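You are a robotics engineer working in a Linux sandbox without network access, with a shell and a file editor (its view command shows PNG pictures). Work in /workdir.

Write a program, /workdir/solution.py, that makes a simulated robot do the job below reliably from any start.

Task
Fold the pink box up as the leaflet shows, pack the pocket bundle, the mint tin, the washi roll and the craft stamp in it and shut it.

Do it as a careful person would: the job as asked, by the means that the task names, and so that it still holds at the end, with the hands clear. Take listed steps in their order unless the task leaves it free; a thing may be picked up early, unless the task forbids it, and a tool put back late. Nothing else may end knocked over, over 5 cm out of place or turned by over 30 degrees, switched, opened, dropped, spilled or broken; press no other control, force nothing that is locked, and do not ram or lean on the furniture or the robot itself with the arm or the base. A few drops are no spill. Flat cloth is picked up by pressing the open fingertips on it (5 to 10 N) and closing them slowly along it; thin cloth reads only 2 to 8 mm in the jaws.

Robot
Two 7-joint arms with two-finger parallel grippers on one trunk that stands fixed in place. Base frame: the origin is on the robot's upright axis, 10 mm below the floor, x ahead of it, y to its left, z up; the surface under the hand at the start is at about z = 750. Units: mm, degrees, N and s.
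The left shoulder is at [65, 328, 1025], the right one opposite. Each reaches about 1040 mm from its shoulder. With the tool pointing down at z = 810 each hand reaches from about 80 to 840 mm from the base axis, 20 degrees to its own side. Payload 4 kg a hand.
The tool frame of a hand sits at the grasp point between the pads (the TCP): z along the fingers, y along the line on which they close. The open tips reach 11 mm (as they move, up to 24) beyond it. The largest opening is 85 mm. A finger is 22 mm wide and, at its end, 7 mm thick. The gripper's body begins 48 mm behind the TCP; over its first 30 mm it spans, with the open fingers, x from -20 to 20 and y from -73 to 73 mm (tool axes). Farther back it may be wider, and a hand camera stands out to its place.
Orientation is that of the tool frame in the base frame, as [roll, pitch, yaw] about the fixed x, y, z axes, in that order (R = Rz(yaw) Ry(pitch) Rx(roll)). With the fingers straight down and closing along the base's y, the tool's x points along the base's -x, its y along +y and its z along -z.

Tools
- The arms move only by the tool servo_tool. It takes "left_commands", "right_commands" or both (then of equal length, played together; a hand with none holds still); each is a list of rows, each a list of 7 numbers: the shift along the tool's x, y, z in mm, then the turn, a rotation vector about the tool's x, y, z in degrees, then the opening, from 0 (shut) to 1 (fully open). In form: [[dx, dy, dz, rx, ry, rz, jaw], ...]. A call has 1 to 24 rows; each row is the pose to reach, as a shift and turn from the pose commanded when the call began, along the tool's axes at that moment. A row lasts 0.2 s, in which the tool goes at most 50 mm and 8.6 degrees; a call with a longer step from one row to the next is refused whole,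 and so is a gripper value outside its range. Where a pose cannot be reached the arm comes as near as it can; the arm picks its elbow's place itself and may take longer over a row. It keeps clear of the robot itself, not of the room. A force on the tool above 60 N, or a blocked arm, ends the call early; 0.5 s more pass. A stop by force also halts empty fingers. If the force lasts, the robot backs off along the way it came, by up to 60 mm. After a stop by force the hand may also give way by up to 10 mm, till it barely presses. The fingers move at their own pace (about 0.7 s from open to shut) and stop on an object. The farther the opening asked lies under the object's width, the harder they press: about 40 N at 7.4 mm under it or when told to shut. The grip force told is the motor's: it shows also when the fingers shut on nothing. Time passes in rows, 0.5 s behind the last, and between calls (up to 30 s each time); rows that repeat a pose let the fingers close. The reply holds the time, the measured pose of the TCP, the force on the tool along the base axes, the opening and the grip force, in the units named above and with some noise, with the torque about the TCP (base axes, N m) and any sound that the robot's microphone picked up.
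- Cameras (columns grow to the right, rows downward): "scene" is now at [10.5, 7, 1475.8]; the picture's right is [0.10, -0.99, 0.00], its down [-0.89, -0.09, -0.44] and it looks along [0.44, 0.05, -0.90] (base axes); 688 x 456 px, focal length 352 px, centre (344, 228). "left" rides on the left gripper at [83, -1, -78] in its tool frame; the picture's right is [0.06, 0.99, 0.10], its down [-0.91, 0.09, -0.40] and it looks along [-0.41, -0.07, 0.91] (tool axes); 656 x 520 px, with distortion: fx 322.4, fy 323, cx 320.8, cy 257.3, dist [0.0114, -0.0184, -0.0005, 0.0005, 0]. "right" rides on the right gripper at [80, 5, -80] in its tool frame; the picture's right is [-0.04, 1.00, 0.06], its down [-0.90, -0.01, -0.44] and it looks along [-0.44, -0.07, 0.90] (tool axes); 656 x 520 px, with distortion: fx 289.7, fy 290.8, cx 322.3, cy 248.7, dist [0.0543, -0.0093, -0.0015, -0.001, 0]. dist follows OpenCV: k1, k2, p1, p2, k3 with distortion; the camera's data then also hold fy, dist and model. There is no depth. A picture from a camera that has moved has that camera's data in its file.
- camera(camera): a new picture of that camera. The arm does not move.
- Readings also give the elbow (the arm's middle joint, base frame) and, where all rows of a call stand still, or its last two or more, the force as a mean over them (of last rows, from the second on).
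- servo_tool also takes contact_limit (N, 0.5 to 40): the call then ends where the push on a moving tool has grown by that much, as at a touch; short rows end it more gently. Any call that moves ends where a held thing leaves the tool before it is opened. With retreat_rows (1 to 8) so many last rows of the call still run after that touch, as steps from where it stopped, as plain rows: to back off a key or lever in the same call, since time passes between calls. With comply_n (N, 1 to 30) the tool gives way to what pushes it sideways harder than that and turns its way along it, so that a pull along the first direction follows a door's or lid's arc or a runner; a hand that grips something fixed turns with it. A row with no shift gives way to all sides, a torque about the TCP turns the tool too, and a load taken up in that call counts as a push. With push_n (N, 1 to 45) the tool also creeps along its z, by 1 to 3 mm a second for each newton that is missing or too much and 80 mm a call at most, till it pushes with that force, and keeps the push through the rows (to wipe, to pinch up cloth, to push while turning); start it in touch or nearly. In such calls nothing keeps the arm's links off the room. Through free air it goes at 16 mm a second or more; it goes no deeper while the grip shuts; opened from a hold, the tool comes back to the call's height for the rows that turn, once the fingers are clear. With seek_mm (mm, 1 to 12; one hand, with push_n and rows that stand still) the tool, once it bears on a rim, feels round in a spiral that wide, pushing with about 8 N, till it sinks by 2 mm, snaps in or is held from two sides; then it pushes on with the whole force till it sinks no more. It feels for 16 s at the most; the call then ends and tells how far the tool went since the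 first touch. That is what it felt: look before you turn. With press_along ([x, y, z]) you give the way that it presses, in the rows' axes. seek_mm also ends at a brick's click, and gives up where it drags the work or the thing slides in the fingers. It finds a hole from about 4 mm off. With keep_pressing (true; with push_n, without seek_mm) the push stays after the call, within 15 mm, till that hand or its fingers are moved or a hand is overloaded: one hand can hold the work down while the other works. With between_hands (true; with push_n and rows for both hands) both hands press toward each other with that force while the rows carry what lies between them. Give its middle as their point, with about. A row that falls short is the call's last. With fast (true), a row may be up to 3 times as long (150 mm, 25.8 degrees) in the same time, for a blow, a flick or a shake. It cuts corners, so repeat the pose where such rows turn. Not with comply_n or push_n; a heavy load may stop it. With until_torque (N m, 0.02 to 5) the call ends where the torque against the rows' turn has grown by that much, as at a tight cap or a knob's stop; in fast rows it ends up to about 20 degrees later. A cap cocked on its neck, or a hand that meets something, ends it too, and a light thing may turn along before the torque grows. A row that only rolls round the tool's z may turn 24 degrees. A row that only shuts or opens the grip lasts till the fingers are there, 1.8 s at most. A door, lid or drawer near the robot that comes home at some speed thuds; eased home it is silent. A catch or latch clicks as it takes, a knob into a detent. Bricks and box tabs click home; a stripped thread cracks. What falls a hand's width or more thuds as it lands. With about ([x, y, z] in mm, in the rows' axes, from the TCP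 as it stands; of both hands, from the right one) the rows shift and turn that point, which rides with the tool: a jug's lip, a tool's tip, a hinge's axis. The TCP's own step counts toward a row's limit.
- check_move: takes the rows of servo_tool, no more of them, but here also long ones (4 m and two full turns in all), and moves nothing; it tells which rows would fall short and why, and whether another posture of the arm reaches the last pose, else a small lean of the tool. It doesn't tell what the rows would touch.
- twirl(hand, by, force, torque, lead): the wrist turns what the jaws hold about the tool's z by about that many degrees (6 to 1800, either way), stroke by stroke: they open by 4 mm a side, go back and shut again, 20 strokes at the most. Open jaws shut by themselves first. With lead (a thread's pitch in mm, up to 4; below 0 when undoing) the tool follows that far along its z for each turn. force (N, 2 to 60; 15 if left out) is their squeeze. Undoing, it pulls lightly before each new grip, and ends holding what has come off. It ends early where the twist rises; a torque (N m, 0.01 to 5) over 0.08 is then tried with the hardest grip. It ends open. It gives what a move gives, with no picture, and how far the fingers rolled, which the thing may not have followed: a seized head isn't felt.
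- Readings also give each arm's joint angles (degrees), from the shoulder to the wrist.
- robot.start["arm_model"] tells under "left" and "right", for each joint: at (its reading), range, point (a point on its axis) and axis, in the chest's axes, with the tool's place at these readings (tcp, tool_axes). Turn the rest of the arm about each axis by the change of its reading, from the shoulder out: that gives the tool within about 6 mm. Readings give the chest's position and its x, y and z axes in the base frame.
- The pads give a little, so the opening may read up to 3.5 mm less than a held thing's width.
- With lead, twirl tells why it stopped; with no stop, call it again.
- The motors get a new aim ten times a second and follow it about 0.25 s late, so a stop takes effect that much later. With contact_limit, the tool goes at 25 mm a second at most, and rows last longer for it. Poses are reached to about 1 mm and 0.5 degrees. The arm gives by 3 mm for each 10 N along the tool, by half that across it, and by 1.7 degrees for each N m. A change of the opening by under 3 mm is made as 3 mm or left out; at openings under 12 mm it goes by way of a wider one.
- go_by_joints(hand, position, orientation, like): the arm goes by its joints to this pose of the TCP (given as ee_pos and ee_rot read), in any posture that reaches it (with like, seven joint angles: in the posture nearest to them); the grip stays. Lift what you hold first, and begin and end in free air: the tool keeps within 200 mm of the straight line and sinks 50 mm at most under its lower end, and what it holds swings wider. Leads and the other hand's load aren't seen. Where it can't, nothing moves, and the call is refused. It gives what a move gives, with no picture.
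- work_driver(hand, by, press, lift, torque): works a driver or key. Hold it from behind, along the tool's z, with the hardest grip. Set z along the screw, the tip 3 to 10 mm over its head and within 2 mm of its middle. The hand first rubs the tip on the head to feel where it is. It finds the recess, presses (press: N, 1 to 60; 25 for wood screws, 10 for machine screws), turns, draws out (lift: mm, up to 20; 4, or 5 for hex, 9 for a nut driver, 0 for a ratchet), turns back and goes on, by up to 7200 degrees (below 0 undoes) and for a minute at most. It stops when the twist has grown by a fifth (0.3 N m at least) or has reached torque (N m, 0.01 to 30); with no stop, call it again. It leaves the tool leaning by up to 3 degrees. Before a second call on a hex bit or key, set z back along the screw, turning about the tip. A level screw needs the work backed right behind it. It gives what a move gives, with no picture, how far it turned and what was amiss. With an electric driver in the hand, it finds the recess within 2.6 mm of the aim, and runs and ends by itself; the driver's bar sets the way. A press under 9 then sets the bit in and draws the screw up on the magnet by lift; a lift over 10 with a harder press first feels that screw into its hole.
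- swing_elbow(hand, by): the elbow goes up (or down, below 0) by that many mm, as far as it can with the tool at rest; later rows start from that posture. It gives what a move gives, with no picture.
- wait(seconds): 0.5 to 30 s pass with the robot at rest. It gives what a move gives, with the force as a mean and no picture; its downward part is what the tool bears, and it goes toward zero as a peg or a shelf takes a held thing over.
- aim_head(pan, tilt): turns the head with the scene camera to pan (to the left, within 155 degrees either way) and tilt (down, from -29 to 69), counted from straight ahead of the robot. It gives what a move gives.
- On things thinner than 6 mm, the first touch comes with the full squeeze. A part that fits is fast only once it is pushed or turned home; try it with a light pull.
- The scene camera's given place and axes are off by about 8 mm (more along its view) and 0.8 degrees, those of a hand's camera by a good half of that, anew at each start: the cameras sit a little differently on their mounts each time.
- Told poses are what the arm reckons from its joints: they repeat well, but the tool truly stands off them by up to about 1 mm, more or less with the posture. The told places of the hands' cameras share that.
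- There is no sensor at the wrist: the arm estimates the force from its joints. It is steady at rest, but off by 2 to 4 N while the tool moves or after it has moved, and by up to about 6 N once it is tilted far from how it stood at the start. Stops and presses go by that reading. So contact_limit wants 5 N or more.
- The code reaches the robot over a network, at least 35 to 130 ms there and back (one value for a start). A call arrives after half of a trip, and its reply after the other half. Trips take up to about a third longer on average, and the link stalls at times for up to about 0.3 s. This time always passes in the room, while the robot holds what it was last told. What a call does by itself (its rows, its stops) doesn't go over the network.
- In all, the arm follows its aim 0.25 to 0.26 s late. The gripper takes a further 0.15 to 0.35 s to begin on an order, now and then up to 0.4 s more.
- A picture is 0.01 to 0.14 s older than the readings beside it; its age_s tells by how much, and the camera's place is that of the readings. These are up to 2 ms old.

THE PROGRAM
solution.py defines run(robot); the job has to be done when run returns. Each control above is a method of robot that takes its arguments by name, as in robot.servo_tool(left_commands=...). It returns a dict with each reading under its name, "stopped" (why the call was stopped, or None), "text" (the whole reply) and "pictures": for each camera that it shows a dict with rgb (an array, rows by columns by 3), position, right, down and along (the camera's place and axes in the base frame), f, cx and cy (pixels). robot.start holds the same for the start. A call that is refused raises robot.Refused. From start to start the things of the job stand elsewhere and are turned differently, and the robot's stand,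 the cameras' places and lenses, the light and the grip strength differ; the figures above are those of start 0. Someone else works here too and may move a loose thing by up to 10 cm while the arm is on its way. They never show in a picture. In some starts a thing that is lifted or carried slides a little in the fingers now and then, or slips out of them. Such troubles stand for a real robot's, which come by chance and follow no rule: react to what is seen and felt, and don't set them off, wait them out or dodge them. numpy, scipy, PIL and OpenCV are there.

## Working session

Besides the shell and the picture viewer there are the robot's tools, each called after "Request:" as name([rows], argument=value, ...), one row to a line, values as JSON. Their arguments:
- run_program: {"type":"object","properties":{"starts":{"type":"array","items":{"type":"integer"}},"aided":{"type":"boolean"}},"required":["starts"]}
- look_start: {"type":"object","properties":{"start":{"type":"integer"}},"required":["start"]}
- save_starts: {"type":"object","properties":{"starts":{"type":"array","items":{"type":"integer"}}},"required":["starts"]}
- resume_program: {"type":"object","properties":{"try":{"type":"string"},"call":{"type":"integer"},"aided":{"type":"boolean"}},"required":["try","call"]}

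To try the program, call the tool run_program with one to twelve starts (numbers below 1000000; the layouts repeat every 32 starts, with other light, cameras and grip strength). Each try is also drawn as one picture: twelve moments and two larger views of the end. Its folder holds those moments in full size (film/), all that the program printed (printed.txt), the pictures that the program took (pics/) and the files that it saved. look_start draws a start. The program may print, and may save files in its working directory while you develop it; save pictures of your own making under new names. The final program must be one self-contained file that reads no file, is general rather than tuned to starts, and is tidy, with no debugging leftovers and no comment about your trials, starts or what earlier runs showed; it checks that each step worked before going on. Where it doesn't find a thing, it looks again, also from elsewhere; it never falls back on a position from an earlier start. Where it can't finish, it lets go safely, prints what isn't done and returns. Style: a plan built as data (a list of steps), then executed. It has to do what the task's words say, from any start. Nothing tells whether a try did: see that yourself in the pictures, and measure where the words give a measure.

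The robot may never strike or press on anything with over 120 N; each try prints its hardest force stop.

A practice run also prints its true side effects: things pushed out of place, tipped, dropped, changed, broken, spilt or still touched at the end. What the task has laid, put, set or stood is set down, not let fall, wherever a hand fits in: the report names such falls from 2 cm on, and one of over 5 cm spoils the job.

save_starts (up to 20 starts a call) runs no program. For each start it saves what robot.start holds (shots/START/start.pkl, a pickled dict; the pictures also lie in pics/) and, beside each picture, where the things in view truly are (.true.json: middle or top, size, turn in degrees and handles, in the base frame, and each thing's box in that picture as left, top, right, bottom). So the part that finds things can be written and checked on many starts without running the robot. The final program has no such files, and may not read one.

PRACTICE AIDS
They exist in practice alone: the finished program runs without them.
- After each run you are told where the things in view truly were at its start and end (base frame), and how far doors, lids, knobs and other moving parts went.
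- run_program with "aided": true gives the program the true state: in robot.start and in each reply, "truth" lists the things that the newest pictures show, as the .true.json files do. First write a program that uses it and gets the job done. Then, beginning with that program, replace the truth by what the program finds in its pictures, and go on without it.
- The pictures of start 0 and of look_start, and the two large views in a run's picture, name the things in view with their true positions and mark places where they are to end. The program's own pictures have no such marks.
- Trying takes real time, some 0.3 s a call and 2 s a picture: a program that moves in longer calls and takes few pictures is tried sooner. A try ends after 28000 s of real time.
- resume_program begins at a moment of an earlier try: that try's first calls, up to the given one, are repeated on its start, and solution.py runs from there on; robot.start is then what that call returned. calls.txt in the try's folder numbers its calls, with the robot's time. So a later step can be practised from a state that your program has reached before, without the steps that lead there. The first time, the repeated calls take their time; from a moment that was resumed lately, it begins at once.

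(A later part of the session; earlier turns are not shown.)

Request:
run_program(starts=[224,225,227,233,235,236,237,238])

```text
start 224: the program ran to its end; ended at 816 s after 433 calls; force stops 0; side effects: none; picture: runs/063_start224/film.png
truly, at the start (base frame, mm): pink box middle [475.0, -96.0, 751.0], turned 148.0 degrees; pocket bundle middle [503.0, 318.0, 758.0], turned -71.0 degrees; pink box inside top [474.0, -98.0, 753.0], turned 148.0 degrees; mint tin middle [367.0, 308.0, 760.0], turned 6.0 degrees; washi roll middle [351.0, 201.0, 759.0], turned -7.0 degrees; craft stamp middle [517.0, 243.0, 760.0], turned 109.0 degrees; pink box right side middle [385.0, -40.0, 751.0], turned to -0.0 degrees (shut 90.0, open 0.0); pink box right back ear middle [332.0, -125.0, 751.0], turned to 0.0 degrees (shut 90.0, open 0.0); pink box right front ear middle [440.0, 47.0, 751.0], turned to -0.0 degrees (shut 90.0, open 0.0); pink box back wall middle [421.0, -182.0, 751.0], turned to -0.0 degrees (shut 90.0, open 0.0); pink box front wall middle [529.0, -11.0, 751.0], turned to -0.0 degrees (shut 90.0, open 0.0); pink box wall top middle [544.0, 13.0, 751.0], turned to -0.0 degrees (shut 90.0, open 0.0); pink box right lid wing middle [287.0, -215.0, 751.0], turned to 0.0 degrees (shut 90.0, open 0.0); pink box inner wall middle [558.0, 36.0, 751.0], turned to 0.0 degrees (shut 90.0, open 0.0); pink box lid middle [370.0, -263.0, 751.0], turned to -0.0 degrees (shut 90.0, open 0.0); pink box left side middle [565.0, -153.0, 751.0], turned to -0.0 degrees (shut 90.0, open 0.0)
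truly, at the end (base frame, mm): pink box middle [406.0, 16.0, 751.0], turned -175.0 degrees; pink box inside top [406.0, 14.0, 753.0], turned -175.0 degrees; pink box wall top middle [399.0, 89.0, 800.0], turned to 89.9 degrees (shut 90.0, open 0.0); pink box front wall middle [399.0, 92.0, 776.0], turned to 89.4 degrees (shut 90.0, open 0.0); pink box lid flap middle [400.0, 81.0, 781.0], turned to 87.3 degrees (shut 90.0, open 0.0); pink box inner wall middle [399.0, 85.0, 776.0], turned to 89.2 degrees (shut 90.0, open 0.0); pink box back wall middle [412.0, -62.0, 776.0], turned to 87.4 degrees (shut 90.0, open 0.0); pink box lid middle [406.0, 9.0, 800.0], turned to 92.3 degrees (shut 90.0, open 0.0); pink box right lid wing middle [331.0, 5.0, 782.0], turned to 96.1 degrees (shut 90.0, open 0.0); pink box right side middle [324.0, 8.0, 776.0], turned to 89.7 degrees (shut 90.0, open 0.0); pink box left lid wing middle [483.0, 19.0, 782.0], turned to 89.6 degrees (shut 90.0, open 0.0); pink box left side middle [487.0, 23.0, 776.0], turned to 89.7 degrees (shut 90.0, open 0.0); leaflet middle [743.0, -42.0, 882.0], turned -89.0 degrees
truly, parts that move: pink box right side turns from 90 (shut) to 0 (open) degrees: -0 at the start, -0 to 144 on the way, 89.7 at the end; pink box right back ear turns from 90 (shut) to 0 (open) degrees: 0 at the start, -22 to 158.9 on the way, 89.4 at the end; pink box right front ear turns from 90 (shut) to 0 (open) degrees: -0 at the start, -22 to 161.3 on the way, 89.6 at the end; pink box back wall turns from 90 (shut) to 0 (open) degrees: -0 at the start, -0.1 to 90.5 on the way, 87.4 at the end; pink box front wall turns from 90 (shut) to 0 (open) degrees: -0 at the start, -0.1 to 92.1 on the way, 89.4 at the end; pink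 box wall top turns from 90 (shut) to 0 (open) degrees: -0 at the start, -0.1 to 94 on the way, 89.9 at the end; pink box right lid wing turns from 90 (shut) to 0 (open) degrees: 0 at the start, 0 to 166.5 on the way, 96.1 at the end; pink box inner wall turns from 90 (shut) to 0 (open) degrees: 0 at the start, 0 to 124.1 on the way, 89.2 at the end
done: clear the view
done: find the flat box
done: lay it square
done: check the cameras
done: fold the near side up
done: make room behind
done: fold the far side up
done: fold the far back ear in
done: fold the near back ear in
done: fold the far front ear in
done: fold the near front ear in
done: raise the front wall
done: roll it over till its tabs catch
done: draw the lid into reach
done: fold the near wing up
done: make room behind the lid
done: fold the far wing up
done: fold the flap up
done: raise the back wall
done: look for the things
done: pack the pocket bundle
done: pack the mint tin
done: pack the washi roll
done: pack the craft stamp
done: shut the lid

start 225: the program ran to its end; ended at 655 s after 356 calls; force stops 0; side effects: none; picture: runs/063_start225/film.png
truly, at the start (base frame, mm): pink box middle [500.0, -233.0, 733.0], turned 175.0 degrees; pocket bundle middle [634.0, 112.0, 740.0], turned 150.0 degrees; pink box inside top [500.0, -235.0, 734.0], turned 175.0 degrees; mint tin middle [549.0, 152.0, 742.0], turned -10.0 degrees; washi roll middle [578.0, 209.0, 741.0], turned 1.0 degrees; craft stamp middle [660.0, 173.0, 741.0], turned 116.0 degrees; pink box front wall middle [509.0, -133.0, 733.0], turned to -0.0 degrees (shut 90.0, open 0.0); pink box wall top middle [512.0, -105.0, 733.0], turned to -0.0 degrees (shut 90.0, open 0.0); pink box left side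 middle [606.0, -243.0, 733.0], turned to -0.0 degrees (shut 90.0, open 0.0); pink box inner wall middle [514.0, -77.0, 733.0], turned to 0.0 degrees (shut 90.0, open 0.0); pink box left front ear middle [615.0, -141.0, 733.0], turned to -0.0 degrees (shut 90.0, open 0.0); pink box right side middle [394.0, -224.0, 733.0], turned to -0.0 degrees (shut 90.0, open 0.0); pink box right front ear middle [404.0, -122.0, 733.0], turned to -0.0 degrees (shut 90.0, open 0.0); pink box back wall middle [491.0, -334.0, 733.0], turned to -0.0 degrees (shut 90.0, open 0.0); pink box left back ear middle [597.0, -343.0, 733.0], turned to 0.0 degrees (shut 90.0, open 0.0); pink box right back ear middle [386.0, -324.0, 733.0], turned to 0.0 degrees (shut 90.0, open 0.0)
truly, at the end (base frame, mm): pink box middle [508.0, -50.0, 733.0], turned 179.0 degrees; pocket bundle middle [634.0, 112.0, 740.0], turned 150.0 degrees; pink box inside top [508.0, -52.0, 734.0], turned 179.0 degrees; mint tin middle [549.0, 152.0, 742.0], turned -10.0 degrees; washi roll middle [578.0, 209.0, 741.0], turned 1.0 degrees; craft stamp middle [660.0, 173.0, 741.0], turned 116.0 degrees; pink box wall top middle [510.0, 23.0, 782.0], turned to 90.7 degrees (shut 90.0, open 0.0); pink box inner wall middle [510.0, 19.0, 758.0], turned to 88.5 degrees (shut 90.0, open 0.0); pink box front wall middle [510.0, 26.0, 758.0], turned to 89.4 degrees (shut 90.0, open 0.0); pink box left front ear middle [562.0, 22.0, 758.0], turned to 89.6 degrees (shut 90.0, open 0.0); pink box right front ear middle [457.0, 24.0, 758.0], turned to 89.6 degrees (shut 90.0, open 0.0); pink box left side middle [590.0, -52.0, 758.0], turned to 89.7 degrees (shut 90.0, open 0.0); pink box right side middle [426.0, -48.0, 758.0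], turned to 89.7 degrees (shut 90.0, open 0.0); pink box left back ear middle [560.0, -125.0, 758.0], turned to 90.3 degrees (shut 90.0, open 0.0); pink box right back ear middle [452.0, -122.0, 758.0], turned to 90.0 degrees (shut 90.0, open 0.0); pink box back wall middle [505.0, -152.0, 733.0], turned to -0.0 degrees (shut 90.0, open 0.0)
truly, parts that move: pink box front wall turns from 90 (shut) to 0 (open) degrees: -0 at the start, -0.1 to 93 on the way, 89.4 at the end; pink box wall top turns from 90 (shut) to 0 (open) degrees: -0 at the start, -0.1 to 94 on the way, 90.7 at the end; pink box left side turns from 90 (shut) to 0 (open) degrees: -0 at the start, -0 to 143.3 on the way, 89.7 at the end; pink box inner wall turns from 90 (shut) to 0 (open) degrees: 0 at the start, 0 to 122.7 on the way, 88.5 at the end; pink box left front ear turns from 90 (shut) to 0 (open) degrees: -0 at the start, -20 to 157.7 on the way, 89.6 at the end; pink box right side turns from 90 (shut) to 0 (open) degrees: -0 at the start, -0 to 144.1 on the way, 89.7 at the end; pink box right front ear turns from 90 (shut) to 0 (open) degrees: -0 at the start, -22.3 to 159.1 on the way, 89.6 at the end; pink box back wall turns from 90 (shut) to 0 (open) degrees: -0 at the start, -0 to 0.1 on the way, -0 at the end
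done: clear the view
done: find the flat box
done: lay it square
done: check the cameras
done: fold the near side up
done: make room behind
done: fold the far side up
done: fold the far back ear in
done: fold the near back ear in
done: fold the far front ear in
done: fold the near front ear in
done: raise the front wall
done: roll it over till its tabs catch
draw the lid into reach: the box doesn't follow the fingers
draw the lid into reach: the box doesn't follow the fingers
draw the lid into reach: the box doesn't follow the fingers
NOT DONE: draw the lid into reach; fold the near wing up; make room behind the lid; fold the far wing up; fold the flap up; raise the back wall; look for the things; pack the pocket bundle; pack the mint tin; pack the washi roll; pack the craft stamp; shut the lid

start 227: the program ran to its end; ended at 818 s after 433 calls; force stops 0; side effects: none; picture: runs/063_start227/film.png
truly, at the start (base frame, mm): pink box middle [444.0, -170.0, 737.0], turned 177.0 degrees; pocket bundle middle [429.0, 64.0, 745.0], turned -117.0 degrees; pink box inside top [444.0, -172.0, 739.0], turned 177.0 degrees; mint tin middle [495.0, 166.0, 745.0], turned 39.0 degrees; washi roll middle [515.0, 58.0, 745.0], turned 25.0 degrees; craft stamp middle [398.0, 171.0, 746.0], turned 159.0 degrees; pink box back wall middle [439.0, -272.0, 737.0], turned to -0.0 degrees (shut 90.0, open 0.0); pink box left back ear middle [545.0, -276.0, 737.0], turned to 0.0 degrees (shut 90.0, open 0.0); pink box lid middle [434.0, -368.0, 737.0], turned to 0.0 degrees (shut 90.0, open 0.0); pink box left side middle [550.0, -176.0, 737.0], turned to -0.0 degrees (shut 90.0, open 0.0); pink box left lid wing middle [530.0, -375.0, 737.0], turned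 to 0.0 degrees (shut 90.0, open 0.0); pink box right back ear middle [333.0, -266.0, 737.0], turned to 0.0 degrees (shut 90.0, open 0.0); pink box inner wall middle [451.0, -14.0, 737.0], turned to 0.0 degrees (shut 90.0, open 0.0); pink box right side middle [338.0, -165.0, 737.0], turned to -0.0 degrees (shut 90.0, open 0.0); pink box right lid wing middle [338.0, -366.0, 737.0], turned to 0.0 degrees (shut 90.0, open 0.0); pink box wall top middle [450.0, -41.0, 737.0], turned to -0.0 degrees (shut 90.0, open 0.0)
truly, at the end (base frame, mm): pink box middle [461.0, -102.0, 737.0], turned -179.0 degrees; pink box inside top [461.0, -104.0, 739.0], turned -179.0 degrees; pink box wall top middle [460.0, -29.0, 786.0], turned to 89.7 degrees (shut 90.0, open 0.0); pink box front wall middle [460.0, -26.0, 762.0], turned to 89.4 degrees (shut 90.0, open 0.0); pink box lid flap middle [460.0, -37.0, 766.0], turned to 86.9 degrees (shut 90.0, open 0.0); pink box inner wall middle [460.0, -33.0, 762.0], turned to 89.5 degrees (shut 90.0, open 0.0); pink box back wall middle [462.0, -180.0, 762.0], turned to 87.5 degrees (shut 90.0, open 0.0); pink box left back ear middle [516.0, -175.0, 762.0], turned to 89.4 degrees (shut 90.0, open 0.0); pink box lid middle [461.0, -109.0, 786.0], turned to 92.7 degrees (shut 90.0, open 0.0); pink box right lid wing middle [384.0, -107.0, 767.0], turned to 90.2 degrees (shut 90.0, open 0.0); pink box right side middle [380.0, -103.0, 762.0], turned to 89.7 degrees (shut 90.0, open 0.0); pink box left lid wing middle [536.0, -105.0, 767.0], turned to 96.9 degrees (shut 90.0, open 0.0); pink box left side middle [543.0, -101.0, 762.0], turned to 89.7 degrees (shut 90.0, open 0.0); leaflet middle [846.0, -131.0, 868.0], turned -86.0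 degrees
truly, parts that move: pink box back wall turns from 90 (shut) to 0 (open) degrees: -0 at the start, -0.1 to 90.5 on the way, 87.5 at the end; pink box left back ear turns from 90 (shut) to 0 (open) degrees: 0 at the start, -20.3 to 160.1 on the way, 89.4 at the end; pink box lid turns from 90 (shut) to 0 (open) degrees: 0 at the start, -0.1 to 93.3 on the way, 92.7 at the end; pink box left side turns from 90 (shut) to 0 (open) degrees: -0 at the start, -0 to 143.4 on the way, 89.7 at the end; pink box left lid wing turns from 90 (shut) to 0 (open) degrees: 0 at the start, 0 to 168.2 on the way, 96.9 at the end; pink box right back ear turns from 90 (shut) to 0 (open) degrees: 0 at the start, -26.3 to 159.2 on the way, 89.5 at the end; pink box inner wall turns from 90 (shut) to 0 (open) degrees: 0 at the start, 0 to 123.4 on the way, 89.5 at the end; pink box right side turns from 90 (shut) to 0 (open) degrees: -0 at the start, -0 to 145.6 on the way, 89.7 at the end
done: clear the view
done: find the flat box
done: lay it square
done: check the cameras
done: fold the near side up
done: make room behind
done: fold the far side up
done: fold the far back ear in
done: fold the near back ear in
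done: fold the far front ear in
done: fold the near front ear in
done: raise the front wall
done: roll it over till its tabs catch
done: draw the lid into reach
done: fold the near wing up
done: make room behind the lid
done: fold the far wing up
done: fold the flap up
done: raise the back wall
done: look for the things
done: pack the pocket bundle
done: pack the mint tin
done: pack the washi roll
done: pack the craft stamp
done: shut the lid

start 233: the program ran to its end; ended at 795 s after 429 calls; force stops 0; side effects: none; picture: runs/063_start233/film.png
truly, at the start (base frame, mm): pink box middle [515.0, -243.0, 733.0], turned -172.0 degrees; pocket bundle middle [400.0, 243.0, 740.0], turned -178.0 degrees; pink box inside top [515.0, -245.0, 734.0], turned -172.0 degrees; mint tin middle [450.0, 159.0, 742.0], turned 17.0 degrees; washi roll middle [574.0, 125.0, 740.0], turned -7.0 degrees; craft stamp middle [526.0, 225.0, 741.0], turned 61.0 degrees; pink box front wall middle [502.0, -142.0, 733.0], turned to -0.0 degrees (shut 90.0, open 0.0); pink box wall top middle [498.0, -115.0, 733.0], turned to -0.0 degrees (shut 90.0, open 0.0); pink box inner wall middle [494.0, -88.0, 733.0], turned to 0.0 degrees (shut 90.0, open 0.0); pink box left front ear middle [607.0, -127.0, 733.0], turned to -0.0 degrees (shut 90.0, open 0.0); pink box left side middle [620.0, -229.0, 733.0], turned to -0.0 degrees (shut 90.0, open 0.0); pink box right front ear middle [396.0, -155.0, 733.0], turned to -0.0 degrees (shut 90.0, open 0.0); pink box right side middle [410.0, -257.0, 733.0], turned to -0.0 degrees (shut 90.0, open 0.0); pink box back wall middle [528.0, -343.0, 733.0], turned to -0.0 degrees (shut 90.0, open 0.0); pink box left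 back ear middle [633.0, -329.0, 733.0], turned to 0.0 degrees (shut 90.0, open 0.0); pink box right back ear middle [423.0, -357.0, 733.0], turned to 0.0 degrees (shut 90.0, open 0.0)
truly, at the end (base frame, mm): pink box middle [455.0, -43.0, 733.0], turned -176.0 degrees; pink box inside top [455.0, -44.0, 734.0], turned -176.0 degrees; pink box wall top middle [450.0, 31.0, 782.0], turned to 90.0 degrees (shut 90.0, open 0.0); pink box front wall middle [450.0, 34.0, 757.0], turned to 89.4 degrees (shut 90.0, open 0.0); pink box lid flap middle [451.0, 22.0, 762.0], turned to 87.2 degrees (shut 90.0, open 0.0); pink box inner wall middle [451.0, 27.0, 758.0], turned to 89.1 degrees (shut 90.0, open 0.0); pink box back wall middle [460.0, -120.0, 757.0], turned to 87.4 degrees (shut 90.0, open 0.0); pink box left back ear middle [514.0, -113.0, 757.0], turned to 89.4 degrees (shut 90.0, open 0.0); pink box lid middle [455.0, -50.0, 782.0], turned to 92.4 degrees (shut 90.0, open 0.0); pink box right lid wing middle [378.0, -52.0, 763.0], turned to 90.2 degrees (shut 90.0, open 0.0); pink box right side middle [373.0, -48.0, 757.0], turned to 89.7 degrees (shut 90.0, open 0.0); pink box left lid wing middle [529.0, -42.0, 763.0], turned to 97.8 degrees (shut 90.0, open 0.0); pink box left side middle [536.0, -38.0, 757.0], turned to 89.7 degrees (shut 90.0, open 0.0); leaflet middle [828.0, -66.0, 864.0], turned -105.0 degrees
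truly, parts that move: pink box front wall turns from 90 (shut) to 0 (open) degrees: -0 at the start, -0.1 to 92.2 on the way, 89.4 at the end; pink box wall top turns from 90 (shut) to 0 (open) degrees: -0 at the start, -0 to 94 on the way, 90 at the end; pink box inner wall turns from 90 (shut) to 0 (open) degrees: 0 at the start, 0 to 122.2 on the way, 89.1 at the end; pink box left front ear turns from 90 (shut) to 0 (open) degrees: -0 at the start, -20.3 to 157 on the way, 89.6 at the end; pink box left side turns from 90 (shut) to 0 (open) degrees: -0 at the start, -0 to 143.4 on the way, 89.7 at the end; pink box right front ear turns from 90 (shut) to 0 (open) degrees: -0 at the start, -25.2 to 158.3 on the way, 89.6 at the end; pink box right side turns from 90 (shut) to 0 (open) degrees: -0 at the start, -0 to 145.2 on the way, 89.7 at the end; pink box back wall turns from 90 (shut) to 0 (open) degrees: -0 at the start, -0.1 to 90.5 on the way, 87.4 at the end
done: clear the view
done: find the flat box
done: lay it square
done: check the cameras
done: fold the near side up
done: make room behind
done: fold the far side up
done: fold the far back ear in
done: fold the near back ear in
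done: fold the far front ear in
done: fold the near front ear in
done: raise the front wall
done: roll it over till its tabs catch
done: draw the lid into reach
done: fold the near wing up
done: make room behind the lid
done: fold the far wing up
done: fold the flap up
done: raise the back wall
done: look for the things
done: pack the pocket bundle
done: pack the mint tin
done: pack the washi roll
done: pack the craft stamp
done: shut the lid

start 235: the program ran to its end; ended at 823 s after 434 calls; force stops 0; side effects: none; picture: runs/063_start235/film.png
truly, at the start (base frame, mm): pink box middle [431.0, -239.0, 747.0], turned -172.0 degrees; pocket bundle middle [390.0, 59.0, 754.0], turned -91.0 degrees; pink box inside top [432.0, -241.0, 748.0], turned -172.0 degrees; mint tin middle [441.0, 190.0, 756.0], turned 0.0 degrees; washi roll middle [372.0, 185.0, 755.0], turned -43.0 degrees; craft stamp middle [466.0, 72.0, 755.0], turned 30.0 degrees; pink box front wall middle [416.0, -139.0, 747.0], turned to -0.0 degrees (shut 90.0, open 0.0); pink box wall top middle [412.0, -112.0, 747.0], turned to -0.0 degrees (shut 90.0, open 0.0); pink box inner wall middle [408.0, -85.0, 747.0], turned to 0.0 degrees (shut 90.0, open 0.0); pink box left front ear middle [521.0, -123.0, 747.0], turned to -0.0 degrees (shut 90.0, open 0.0); pink box right front ear middle [311.0, -154.0, 747.0], turned to -0.0 degrees (shut 90.0, open 0.0); pink box left side middle [536.0, -224.0, 747.0], turned to -0.0 degrees (shut 90.0, open 0.0); pink box right side middle [326.0, -255.0, 747.0], turned to -0.0 degrees (shut 90.0, open 0.0); pink box back wall middle [446.0, -340.0, 747.0], turned to -0.0 degrees (shut 90.0, open 0.0); pink box left back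 ear middle [551.0, -324.0, 747.0], turned to 0.0 degrees (shut 90.0, open 0.0); pink box right back ear middle [341.0, -355.0, 747.0], turned to 0.0 degrees (shut 90.0, open 0.0)
truly, at the end (base frame, mm): pink box middle [456.0, -98.0, 747.0], turned -177.0 degrees; pocket bundle middle [488.0, -79.0, 757.0], turned -177.0 degrees; pink box inside top [456.0, -99.0, 748.0], turned -177.0 degrees; mint tin middle [423.0, -83.0, 759.0], turned -3.0 degrees; washi roll middle [489.0, -132.0, 758.0], turned -42.0 degrees; craft stamp middle [451.0, 65.0, 759.0], turned 30.0 degrees; pink box left front ear middle [504.0, -22.0, 772.0], turned to 89.6 degrees (shut 90.0, open 0.0); pink box wall top middle [452.0, -24.0, 796.0], turned to 90.1 degrees (shut 90.0, open 0.0); pink box left side middle [537.0, -93.0, 772.0], turned to 89.7 degrees (shut 90.0, open 0.0); pink box front wall middle [452.0, -21.0, 772.0], turned to 89.4 degrees (shut 90.0, open 0.0); pink box inner wall middle [452.0, -28.0, 772.0], turned to 89.1 degrees (shut 90.0, open 0.0); pink box right front ear middle [400.0, -27.0, 772.0], turned to 89.6 degrees (shut 90.0, open 0.0); pink box left back ear middle [514.0, -168.0, 772.0], turned to 90.1 degrees (shut 90.0, open 0.0); pink box lid flap middle [466.0, -304.0, 897.0], turned to 73.5 degrees (shut 90.0, open 0.0); pink box right side middle [374.0, -102.0, 772.0], turned to 89.7 degrees (shut 90.0, open 0.0); pink box back wall middle [461.0, -192.0, 764.0], turned to 43.4 degrees (shut 90.0, open 0.0)
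truly, parts that move: pink box front wall turns from 90 (shut) to 0 (open) degrees: -0 at the start, -0.1 to 92.1 on the way, 89.4 at the end; pink box wall top turns from 90 (shut) to 0 (open) degrees: -0 at the start, -0 to 93.9 on the way, 90.1 at the end; pink box inner wall turns from 90 (shut) to 0 (open) degrees: 0 at the start, 0 to 123.4 on the way, 89.1 at the end; pink box left front ear turns from 90 (shut) to 0 (open) degrees: -0 at the start, -22.8 to 158 on the way, 89.6 at the end; pink box right front ear turns from 90 (shut) to 0 (open) degrees: -0 at the start, -23.5 to 159.7 on the way, 89.6 at the end; pink box left side turns from 90 (shut) to 0 (open) degrees: -0 at the start, -0 to 144.3 on the way, 89.7 at the end; pink box right side turns from 90 (shut) to 0 (open) degrees: -0 at the start, -0 to 144.6 on the way, 89.7 at the end; pink box back wall turns from 90 (shut) to 0 (open) degrees: -0 at the start, -0.1 to 90.5 on the way, 43.4 at the end
done: clear the view
done: find the flat box
done: lay it square
done: check the cameras
done: fold the near side up
done: make room behind
done: fold the far side up
done: fold the far back ear in
done: fold the near back ear in
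done: fold the far front ear in
done: fold the near front ear in
done: raise the front wall
done: roll it over till its tabs catch
done: draw the lid into reach
done: fold the near wing up
done: make room behind the lid
done: fold the far wing up
done: fold the flap up
done: raise the back wall
done: look for the things
done: pack the pocket bundle
done: pack the mint tin
done: pack the washi roll
pack the craft stamp: a move was stopped (stopped in row 7 (left hand): the held thing left the tool; the commanded pose is now the measured one)
pack the craft stamp: the craft stamp isn't seen
pack the craft stamp: the craft stamp isn't seen
NOT DONE: pack the craft stamp; shut the lid

start 236: the program ran to its end; ended at 812 s after 428 calls; force stops 0; side effects: none; picture: runs/063_start236/film.png
truly, at the start (base frame, mm): pink box middle [476.0, -247.0, 749.0], turned -150.0 degrees; pocket bundle middle [414.0, 144.0, 756.0], turned -71.0 degrees; pink box inside top [477.0, -249.0, 751.0], turned -150.0 degrees; mint tin middle [442.0, 219.0, 757.0], turned -22.0 degrees; washi roll middle [498.0, 168.0, 756.0], turned -12.0 degrees; craft stamp middle [518.0, 54.0, 758.0], turned -157.0 degrees; pink box left side middle [568.0, -194.0, 749.0], turned to -0.0 degrees (shut 90.0, open 0.0); pink box front wall middle [425.0, -159.0, 749.0], turned to -0.0 degrees (shut 90.0, open 0.0); pink box back wall middle [526.0, -335.0, 749.0], turned to -0.0 degrees (shut 90.0, open 0.0); pink box right side middle [384.0, -300.0, 749.0], turned to -0.0 degrees (shut 90.0, open 0.0); pink box wall top middle [412.0, -135.0, 749.0], turned to -0.0 degrees (shut 90.0, open 0.0); pink box left front ear middle [517.0, -105.0, 749.0], turned to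 -0.0 degrees (shut 90.0, open 0.0); pink box left back ear middle [618.0, -282.0, 749.0], turned to 0.0 degrees (shut 90.0, open 0.0); pink box inner wall middle [398.0, -111.0, 749.0], turned to 0.0 degrees (shut 90.0, open 0.0); pink box right front ear middle [333.0, -211.0, 749.0], turned to -0.0 degrees (shut 90.0, open 0.0); pink box right back ear middle [434.0, -387.0, 749.0], turned to 0.0 degrees (shut 90.0, open 0.0)
truly, at the end (base frame, mm): pink box middle [447.0, -113.0, 749.0], turned 179.0 degrees; pink box inside top [447.0, -115.0, 751.0], turned 179.0 degrees; pink box wall top middle [449.0, -40.0, 798.0], turned to 90.5 degrees (shut 90.0, open 0.0); pink box front wall middle [449.0, -37.0, 774.0], turned to 89.4 degrees (shut 90.0, open 0.0); pink box lid flap middle [449.0, -48.0, 779.0], turned to 87.2 degrees (shut 90.0, open 0.0); pink box back wall middle [446.0, -191.0, 774.0], turned to 87.4 degrees (shut 90.0, open 0.0); pink box left back ear middle [500.0, -188.0, 774.0], turned to 89.5 degrees (shut 90.0, open 0.0); pink box lid middle [447.0, -121.0, 799.0], turned to 92.4 degrees (shut 90.0, open 0.0); pink box right lid wing middle [373.0, -116.0, 780.0], turned to 97.2 degrees (shut 90.0, open 0.0); pink box right side middle [366.0, -112.0, 774.0], turned to 89.7 degrees (shut 90.0, open 0.0); pink box left lid wing middle [524.0, -119.0, 780.0], turned to 89.5 degrees (shut 90.0, open 0.0); pink box left side middle [529.0, -115.0, 774.0], turned to 89.7 degrees (shut 90.0, open 0.0); leaflet middle [839.0, -161.0, 881.0], turned -105.0 degrees
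truly, parts that move: pink box left side turns from 90 (shut) to 0 (open) degrees: -0 at the start, -0 to 143.7 on the way, 89.7 at the end; pink box front wall turns from 90 (shut) to 0 (open) degrees: -0 at the start, -0.1 to 91.8 on the way, 89.4 at the end; pink box back wall turns from 90 (shut) to 0 (open) degrees: -0 at the start, -0.1 to 90.5 on the way, 87.4 at the end; pink box right side turns from 90 (shut) to 0 (open) degrees: -0 at the start, -0 to 143.9 on the way, 89.7 at the end; pink box wall top turns from 90 (shut) to 0 (open) degrees: -0 at the start, -0 to 94.2 on the way, 90.5 at the end; pink box left front ear turns from 90 (shut) to 0 (open) degrees: -0 at the start, -21.1 to 157.1 on the way, 89.6 at the end; pink box left back ear turns from 90 (shut) to 0 (open) degrees: 0 at the start, -21 to 157.7 on the way, 89.5 at the end; pink box inner wall turns from 90 (shut) to 0 (open) degrees: 0 at the start, 0 to 123.6 on the way, 88.7 at the end
done: clear the view
done: find the flat box
done: lay it square
done: check the cameras
done: fold the near side up
done: make room behind
done: fold the far side up
done: fold the far back ear in
done: fold the near back ear in
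done: fold the far front ear in
done: fold the near front ear in
done: raise the front wall
done: roll it over till its tabs catch
done: draw the lid into reach
done: fold the near wing up
done: make room behind the lid
done: fold the far wing up
done: fold the flap up
done: raise the back wall
done: look for the things
done: pack the pocket bundle
done: pack the mint tin
done: pack the washi roll
done: pack the craft stamp
done: shut the lid

start 237: the program ran to its end; ended at 823 s after 438 calls; force stops 0; side effects: none; picture: runs/063_start237/film.png
truly, at the start (base frame, mm): pink box middle [441.0, -158.0, 750.0], turned -180.0 degrees; pocket bundle middle [368.0, 78.0, 758.0], turned -44.0 degrees; pink box inside top [441.0, -159.0, 751.0], turned -180.0 degrees; mint tin middle [460.0, 119.0, 758.0], turned 0.0 degrees; washi roll middle [431.0, 202.0, 757.0], turned 45.0 degrees; craft stamp middle [327.0, 225.0, 758.0], turned 48.0 degrees; pink box left front ear middle [547.0, -55.0, 750.0], turned to -0.0 degrees (shut 90.0, open 0.0); pink box left side middle [547.0, -157.0, 750.0], turned to -0.0 degrees (shut 90.0, open 0.0); pink box front wall middle [441.0, -56.0, 750.0], turned to -0.0 degrees (shut 90.0, open 0.0); pink box wall top middle [441.0, -29.0, 750.0], turned to -0.0 degrees (shut 90.0, open 0.0); pink box inner wall middle [441.0, -1.0, 750.0], turned to 0.0 degrees (shut 90.0, open 0.0); pink box left back ear middle [548.0, -258.0, 750.0], turned to 0.0 degrees (shut 90.0, open 0.0); leaflet middle [722.0, -276.0, 881.0], turned -92.0 degrees; pink box back wall middle [442.0, -259.0, 750.0], turned to -0.0 degrees (shut 90.0, open 0.0); pink box right front ear middle [335.0, -56.0, 750.0], turned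 to -0.0 degrees (shut 90.0, open 0.0); pink box right side middle [335.0, -158.0, 750.0], turned to -0.0 degrees (shut 90.0, open 0.0)
truly, at the end (base frame, mm): pink box middle [402.0, -73.0, 750.0], turned -180.0 degrees; pink box inside top [402.0, -75.0, 751.0], turned -180.0 degrees; pink box wall top middle [401.0, 1.0, 799.0], turned to 90.3 degrees (shut 90.0, open 0.0); pink box front wall middle [401.0, 4.0, 774.0], turned to 89.4 degrees (shut 90.0, open 0.0); pink box lid flap middle [401.0, -8.0, 779.0], turned to 87.1 degrees (shut 90.0, open 0.0); pink box inner wall middle [401.0, -3.0, 775.0], turned to 88.9 degrees (shut 90.0, open 0.0); pink box back wall middle [402.0, -151.0, 774.0], turned to 87.4 degrees (shut 90.0, open 0.0); pink box lid middle [402.0, -80.0, 799.0], turned to 92.6 degrees (shut 90.0, open 0.0); pink box right lid wing middle [326.0, -77.0, 780.0], turned to 95.8 degrees (shut 90.0, open 0.0); pink box right side middle [320.0, -73.0, 774.0], turned to 89.7 degrees (shut 90.0, open 0.0); pink box left side middle [483.0, -73.0, 774.0], turned to 89.7 degrees (shut 90.0, open 0.0); leaflet middle [722.0, -276.0, 881.0], turned -92.0 degrees
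truly, parts that move: pink box left front ear turns from 90 (shut) to 0 (open) degrees: -0 at the start, -21 to 159 on the way, 89.6 at the end; pink box left side turns from 90 (shut) to 0 (open) degrees: -0 at the start, -0 to 143.6 on the way, 89.7 at the end; pink box front wall turns from 90 (shut) to 0 (open) degrees: -0 at the start, -0.1 to 92.8 on the way, 89.4 at the end; pink box wall top turns from 90 (shut) to 0 (open) degrees: -0 at the start, -0.1 to 94.2 on the way, 90.3 at the end; pink box inner wall turns from 90 (shut) to 0 (open) degrees: 0 at the start, 0 to 121.6 on the way, 88.9 at the end; pink box left back ear turns from 90 (shut) to 0 (open) degrees: 0 at the start, -20.9 to 160.3 on the way, 89.5 at the end; pink box back wall turns from 90 (shut) to 0 (open) degrees: -0 at the start, -0.1 to 90.5 on the way, 87.4 at the end; pink box right front ear turns from 90 (shut) to 0 (open) degrees: -0 at the start, -24.2 to 159.5 on the way, 89.6 at the end
done: clear the view
done: find the flat box
done: lay it square
done: check the cameras
done: fold the near side up
done: make room behind
done: fold the far side up
done: fold the far back ear in
done: fold the near back ear in
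done: fold the far front ear in
done: fold the near front ear in
done: raise the front wall
done: roll it over till its tabs catch
done: draw the lid into reach
done: fold the near wing up
done: make room behind the lid
done: fold the far wing up
done: fold the flap up
done: raise the back wall
done: look for the things
done: pack the pocket bundle
done: pack the mint tin
done: pack the washi roll
done: pack the craft stamp
done: shut the lid

start 238: the program ran to its end; ended at 822 s after 429 calls; force stops 0; side effects: none; picture: runs/063_start238/film.png
truly, at the start (base frame, mm): pink box middle [423.0, -67.0, 734.0], turned 170.0 degrees; pocket bundle middle [413.0, 183.0, 741.0], turned -91.0 degrees; pink box inside top [423.0, -69.0, 735.0], turned 170.0 degrees; mint tin middle [531.0, 196.0, 743.0], turned -14.0 degrees; washi roll middle [308.0, 288.0, 741.0], turned -22.0 degrees; craft stamp middle [474.0, 309.0, 742.0], turned 87.0 degrees; pink box left side middle [528.0, -86.0, 734.0], turned to -0.0 degrees (shut 90.0, open 0.0); pink box left back ear middle [510.0, -185.0, 734.0], turned to 0.0 degrees (shut 90.0, open 0.0); pink box back wall middle [405.0, -167.0, 734.0], turned to -0.0 degrees (shut 90.0, open 0.0); pink box left front ear middle [546.0, 15.0, 734.0], turned to -0.0 degrees (shut 90.0, open 0.0); leaflet middle [785.0, -165.0, 865.0], turned -78.0 degrees; pink box left lid wing middle [482.0, -281.0, 734.0], turned to 0.0 degrees (shut 90.0, open 0.0); pink box front wall middle [441.0, 33.0, 734.0], turned to -0.0 degrees (shut 90.0, open 0.0); pink box lid middle [388.0, -261.0, 734.0], turned to 0.0 degrees (shut 90.0, open 0.0); pink box wall top middle [446.0, 60.0, 734.0], turned to -0.0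 degrees (shut 90.0, open 0.0); pink box right side middle [319.0, -48.0, 734.0], turned to -0.0 degrees (shut 90.0, open 0.0)
truly, at the end (base frame, mm): pink box middle [431.0, 25.0, 734.0], turned -180.0 degrees; pink box inside top [431.0, 23.0, 735.0], turned -180.0 degrees; pink box wall top middle [431.0, 98.0, 783.0], turned to 89.9 degrees (shut 90.0, open 0.0); pink box front wall middle [431.0, 102.0, 758.0], turned to 89.4 degrees (shut 90.0, open 0.0); pink box lid flap middle [431.0, 90.0, 763.0], turned to 87.2 degrees (shut 90.0, open 0.0); pink box inner wall middle [431.0, 94.0, 758.0], turned to 89.3 degrees (shut 90.0, open 0.0); pink box back wall middle [431.0, -53.0, 758.0], turned to 87.4 degrees (shut 90.0, open 0.0); pink box lid middle [431.0, 18.0, 783.0], turned to 92.4 degrees (shut 90.0, open 0.0); pink box right lid wing middle [356.0, 21.0, 764.0], turned to 94.6 degrees (shut 90.0, open 0.0); pink box right side middle [350.0, 25.0, 758.0], turned to 89.7 degrees (shut 90.0, open 0.0); pink box left side middle [513.0, 25.0, 758.0], turned to 89.7 degrees (shut 90.0, open 0.0); leaflet middle [785.0, -165.0, 865.0], turned -78.0 degrees
truly, parts that move: pink box left side turns from 90 (shut) to 0 (open) degrees: -0 at the start, -0 to 143.1 on the way, 89.7 at the end; pink box left back ear turns from 90 (shut) to 0 (open) degrees: 0 at the start, -19.4 to 159.7 on the way, 89.5 at the end; pink box back wall turns from 90 (shut) to 0 (open) degrees: -0 at the start, -0.1 to 90.5 on the way, 87.4 at the end; pink box left front ear turns from 90 (shut) to 0 (open) degrees: -0 at the start, -19.4 to 157.2 on the way, 89.6 at the end; pink box left lid wing turns from 90 (shut) to 0 (open) degrees: 0 at the start, 0 to 164.8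 on the way, 90 at the end; pink box front wall turns from 90 (shut) to 0 (open) degrees: -0 at the start, -0.1 to 92.4 on the way, 89.4 at the end; pink box lid turns from 90 (shut) to 0 (open) degrees: 0 at the start, -0.2 to 92.5 on the way, 92.4 at the end; pink box wall top turns from 90 (shut) to 0 (open) degrees: -0 at the start, -0.1 to 92.4 on the way, 89.9 at the end
done: clear the view
done: find the flat box
done: lay it square
done: check the cameras
done: fold the near side up
done: make room behind
done: fold the far side up
done: fold the far back ear in
done: fold the near back ear in
done: fold the far front ear in
done: fold the near front ear in
done: raise the front wall
done: roll it over till its tabs catch
done: draw the lid into reach
done: fold the near wing up
done: make room behind the lid
done: fold the far wing up
done: fold the flap up
done: raise the back wall
done: look for the things
done: pack the pocket bundle
done: pack the mint tin
done: pack the washi roll
done: pack the craft stamp
done: shut the lid
```

```bash
cd /workdir && ls runs/063_start225 runs/063_start225/film && ls runs/063_start225/pics | tail -20 && tail -30 runs/063_start225/calls.txt | cut -c1-150
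```

```text
runs/063_start225:
calls.txt
film
film.png
pics
printed.txt
solution.py

runs/063_start225/film:
00_0s.png
01_93s.png
02_159s.png
03_277s.png
04_342s.png
05_432s.png
06_479s.png
07_538s.png
08_558s.png
09_595s.png
10_622s.png
11_655s.png
349_left.json
349_left.png
355_scene.json
355_scene.png
357_scene.json
357_scene.png
358_left.json
358_left.png
364_scene.json
364_scene.png
366_scene.json
366_scene.png
367_left.json
367_left.png
373_scene.json
373_scene.png
375_scene.json
375_scene.png
376_left.json
376_left.png
327 606.3 s servo_tool
328 606.4 s camera
329 610.7 s servo_tool
330 610.8 s camera
331 610.9 s camera
332 611.8 s servo_tool
333 614.6 s servo_tool
334 616.0 s servo_tool
335 618.0 s servo_tool
336 622.2 s servo_tool
337 622.3 s camera
338 626.6 s servo_tool
339 626.7 s camera
340 626.8 s camera
341 627.7 s servo_tool
342 630.6 s servo_tool
343 632.0 s servo_tool
344 633.8 s servo_tool
345 638.1 s servo_tool
346 638.2 s camera
347 642.6 s servo_tool
348 642.7 s camera
349 642.8 s camera
350 643.7 s servo_tool
351 646.5 s servo_tool
352 647.9 s servo_tool
353 649.7 s servo_tool
354 651.7 s servo_tool
355 653.8 s servo_tool
356 654.8 s servo_tool
```

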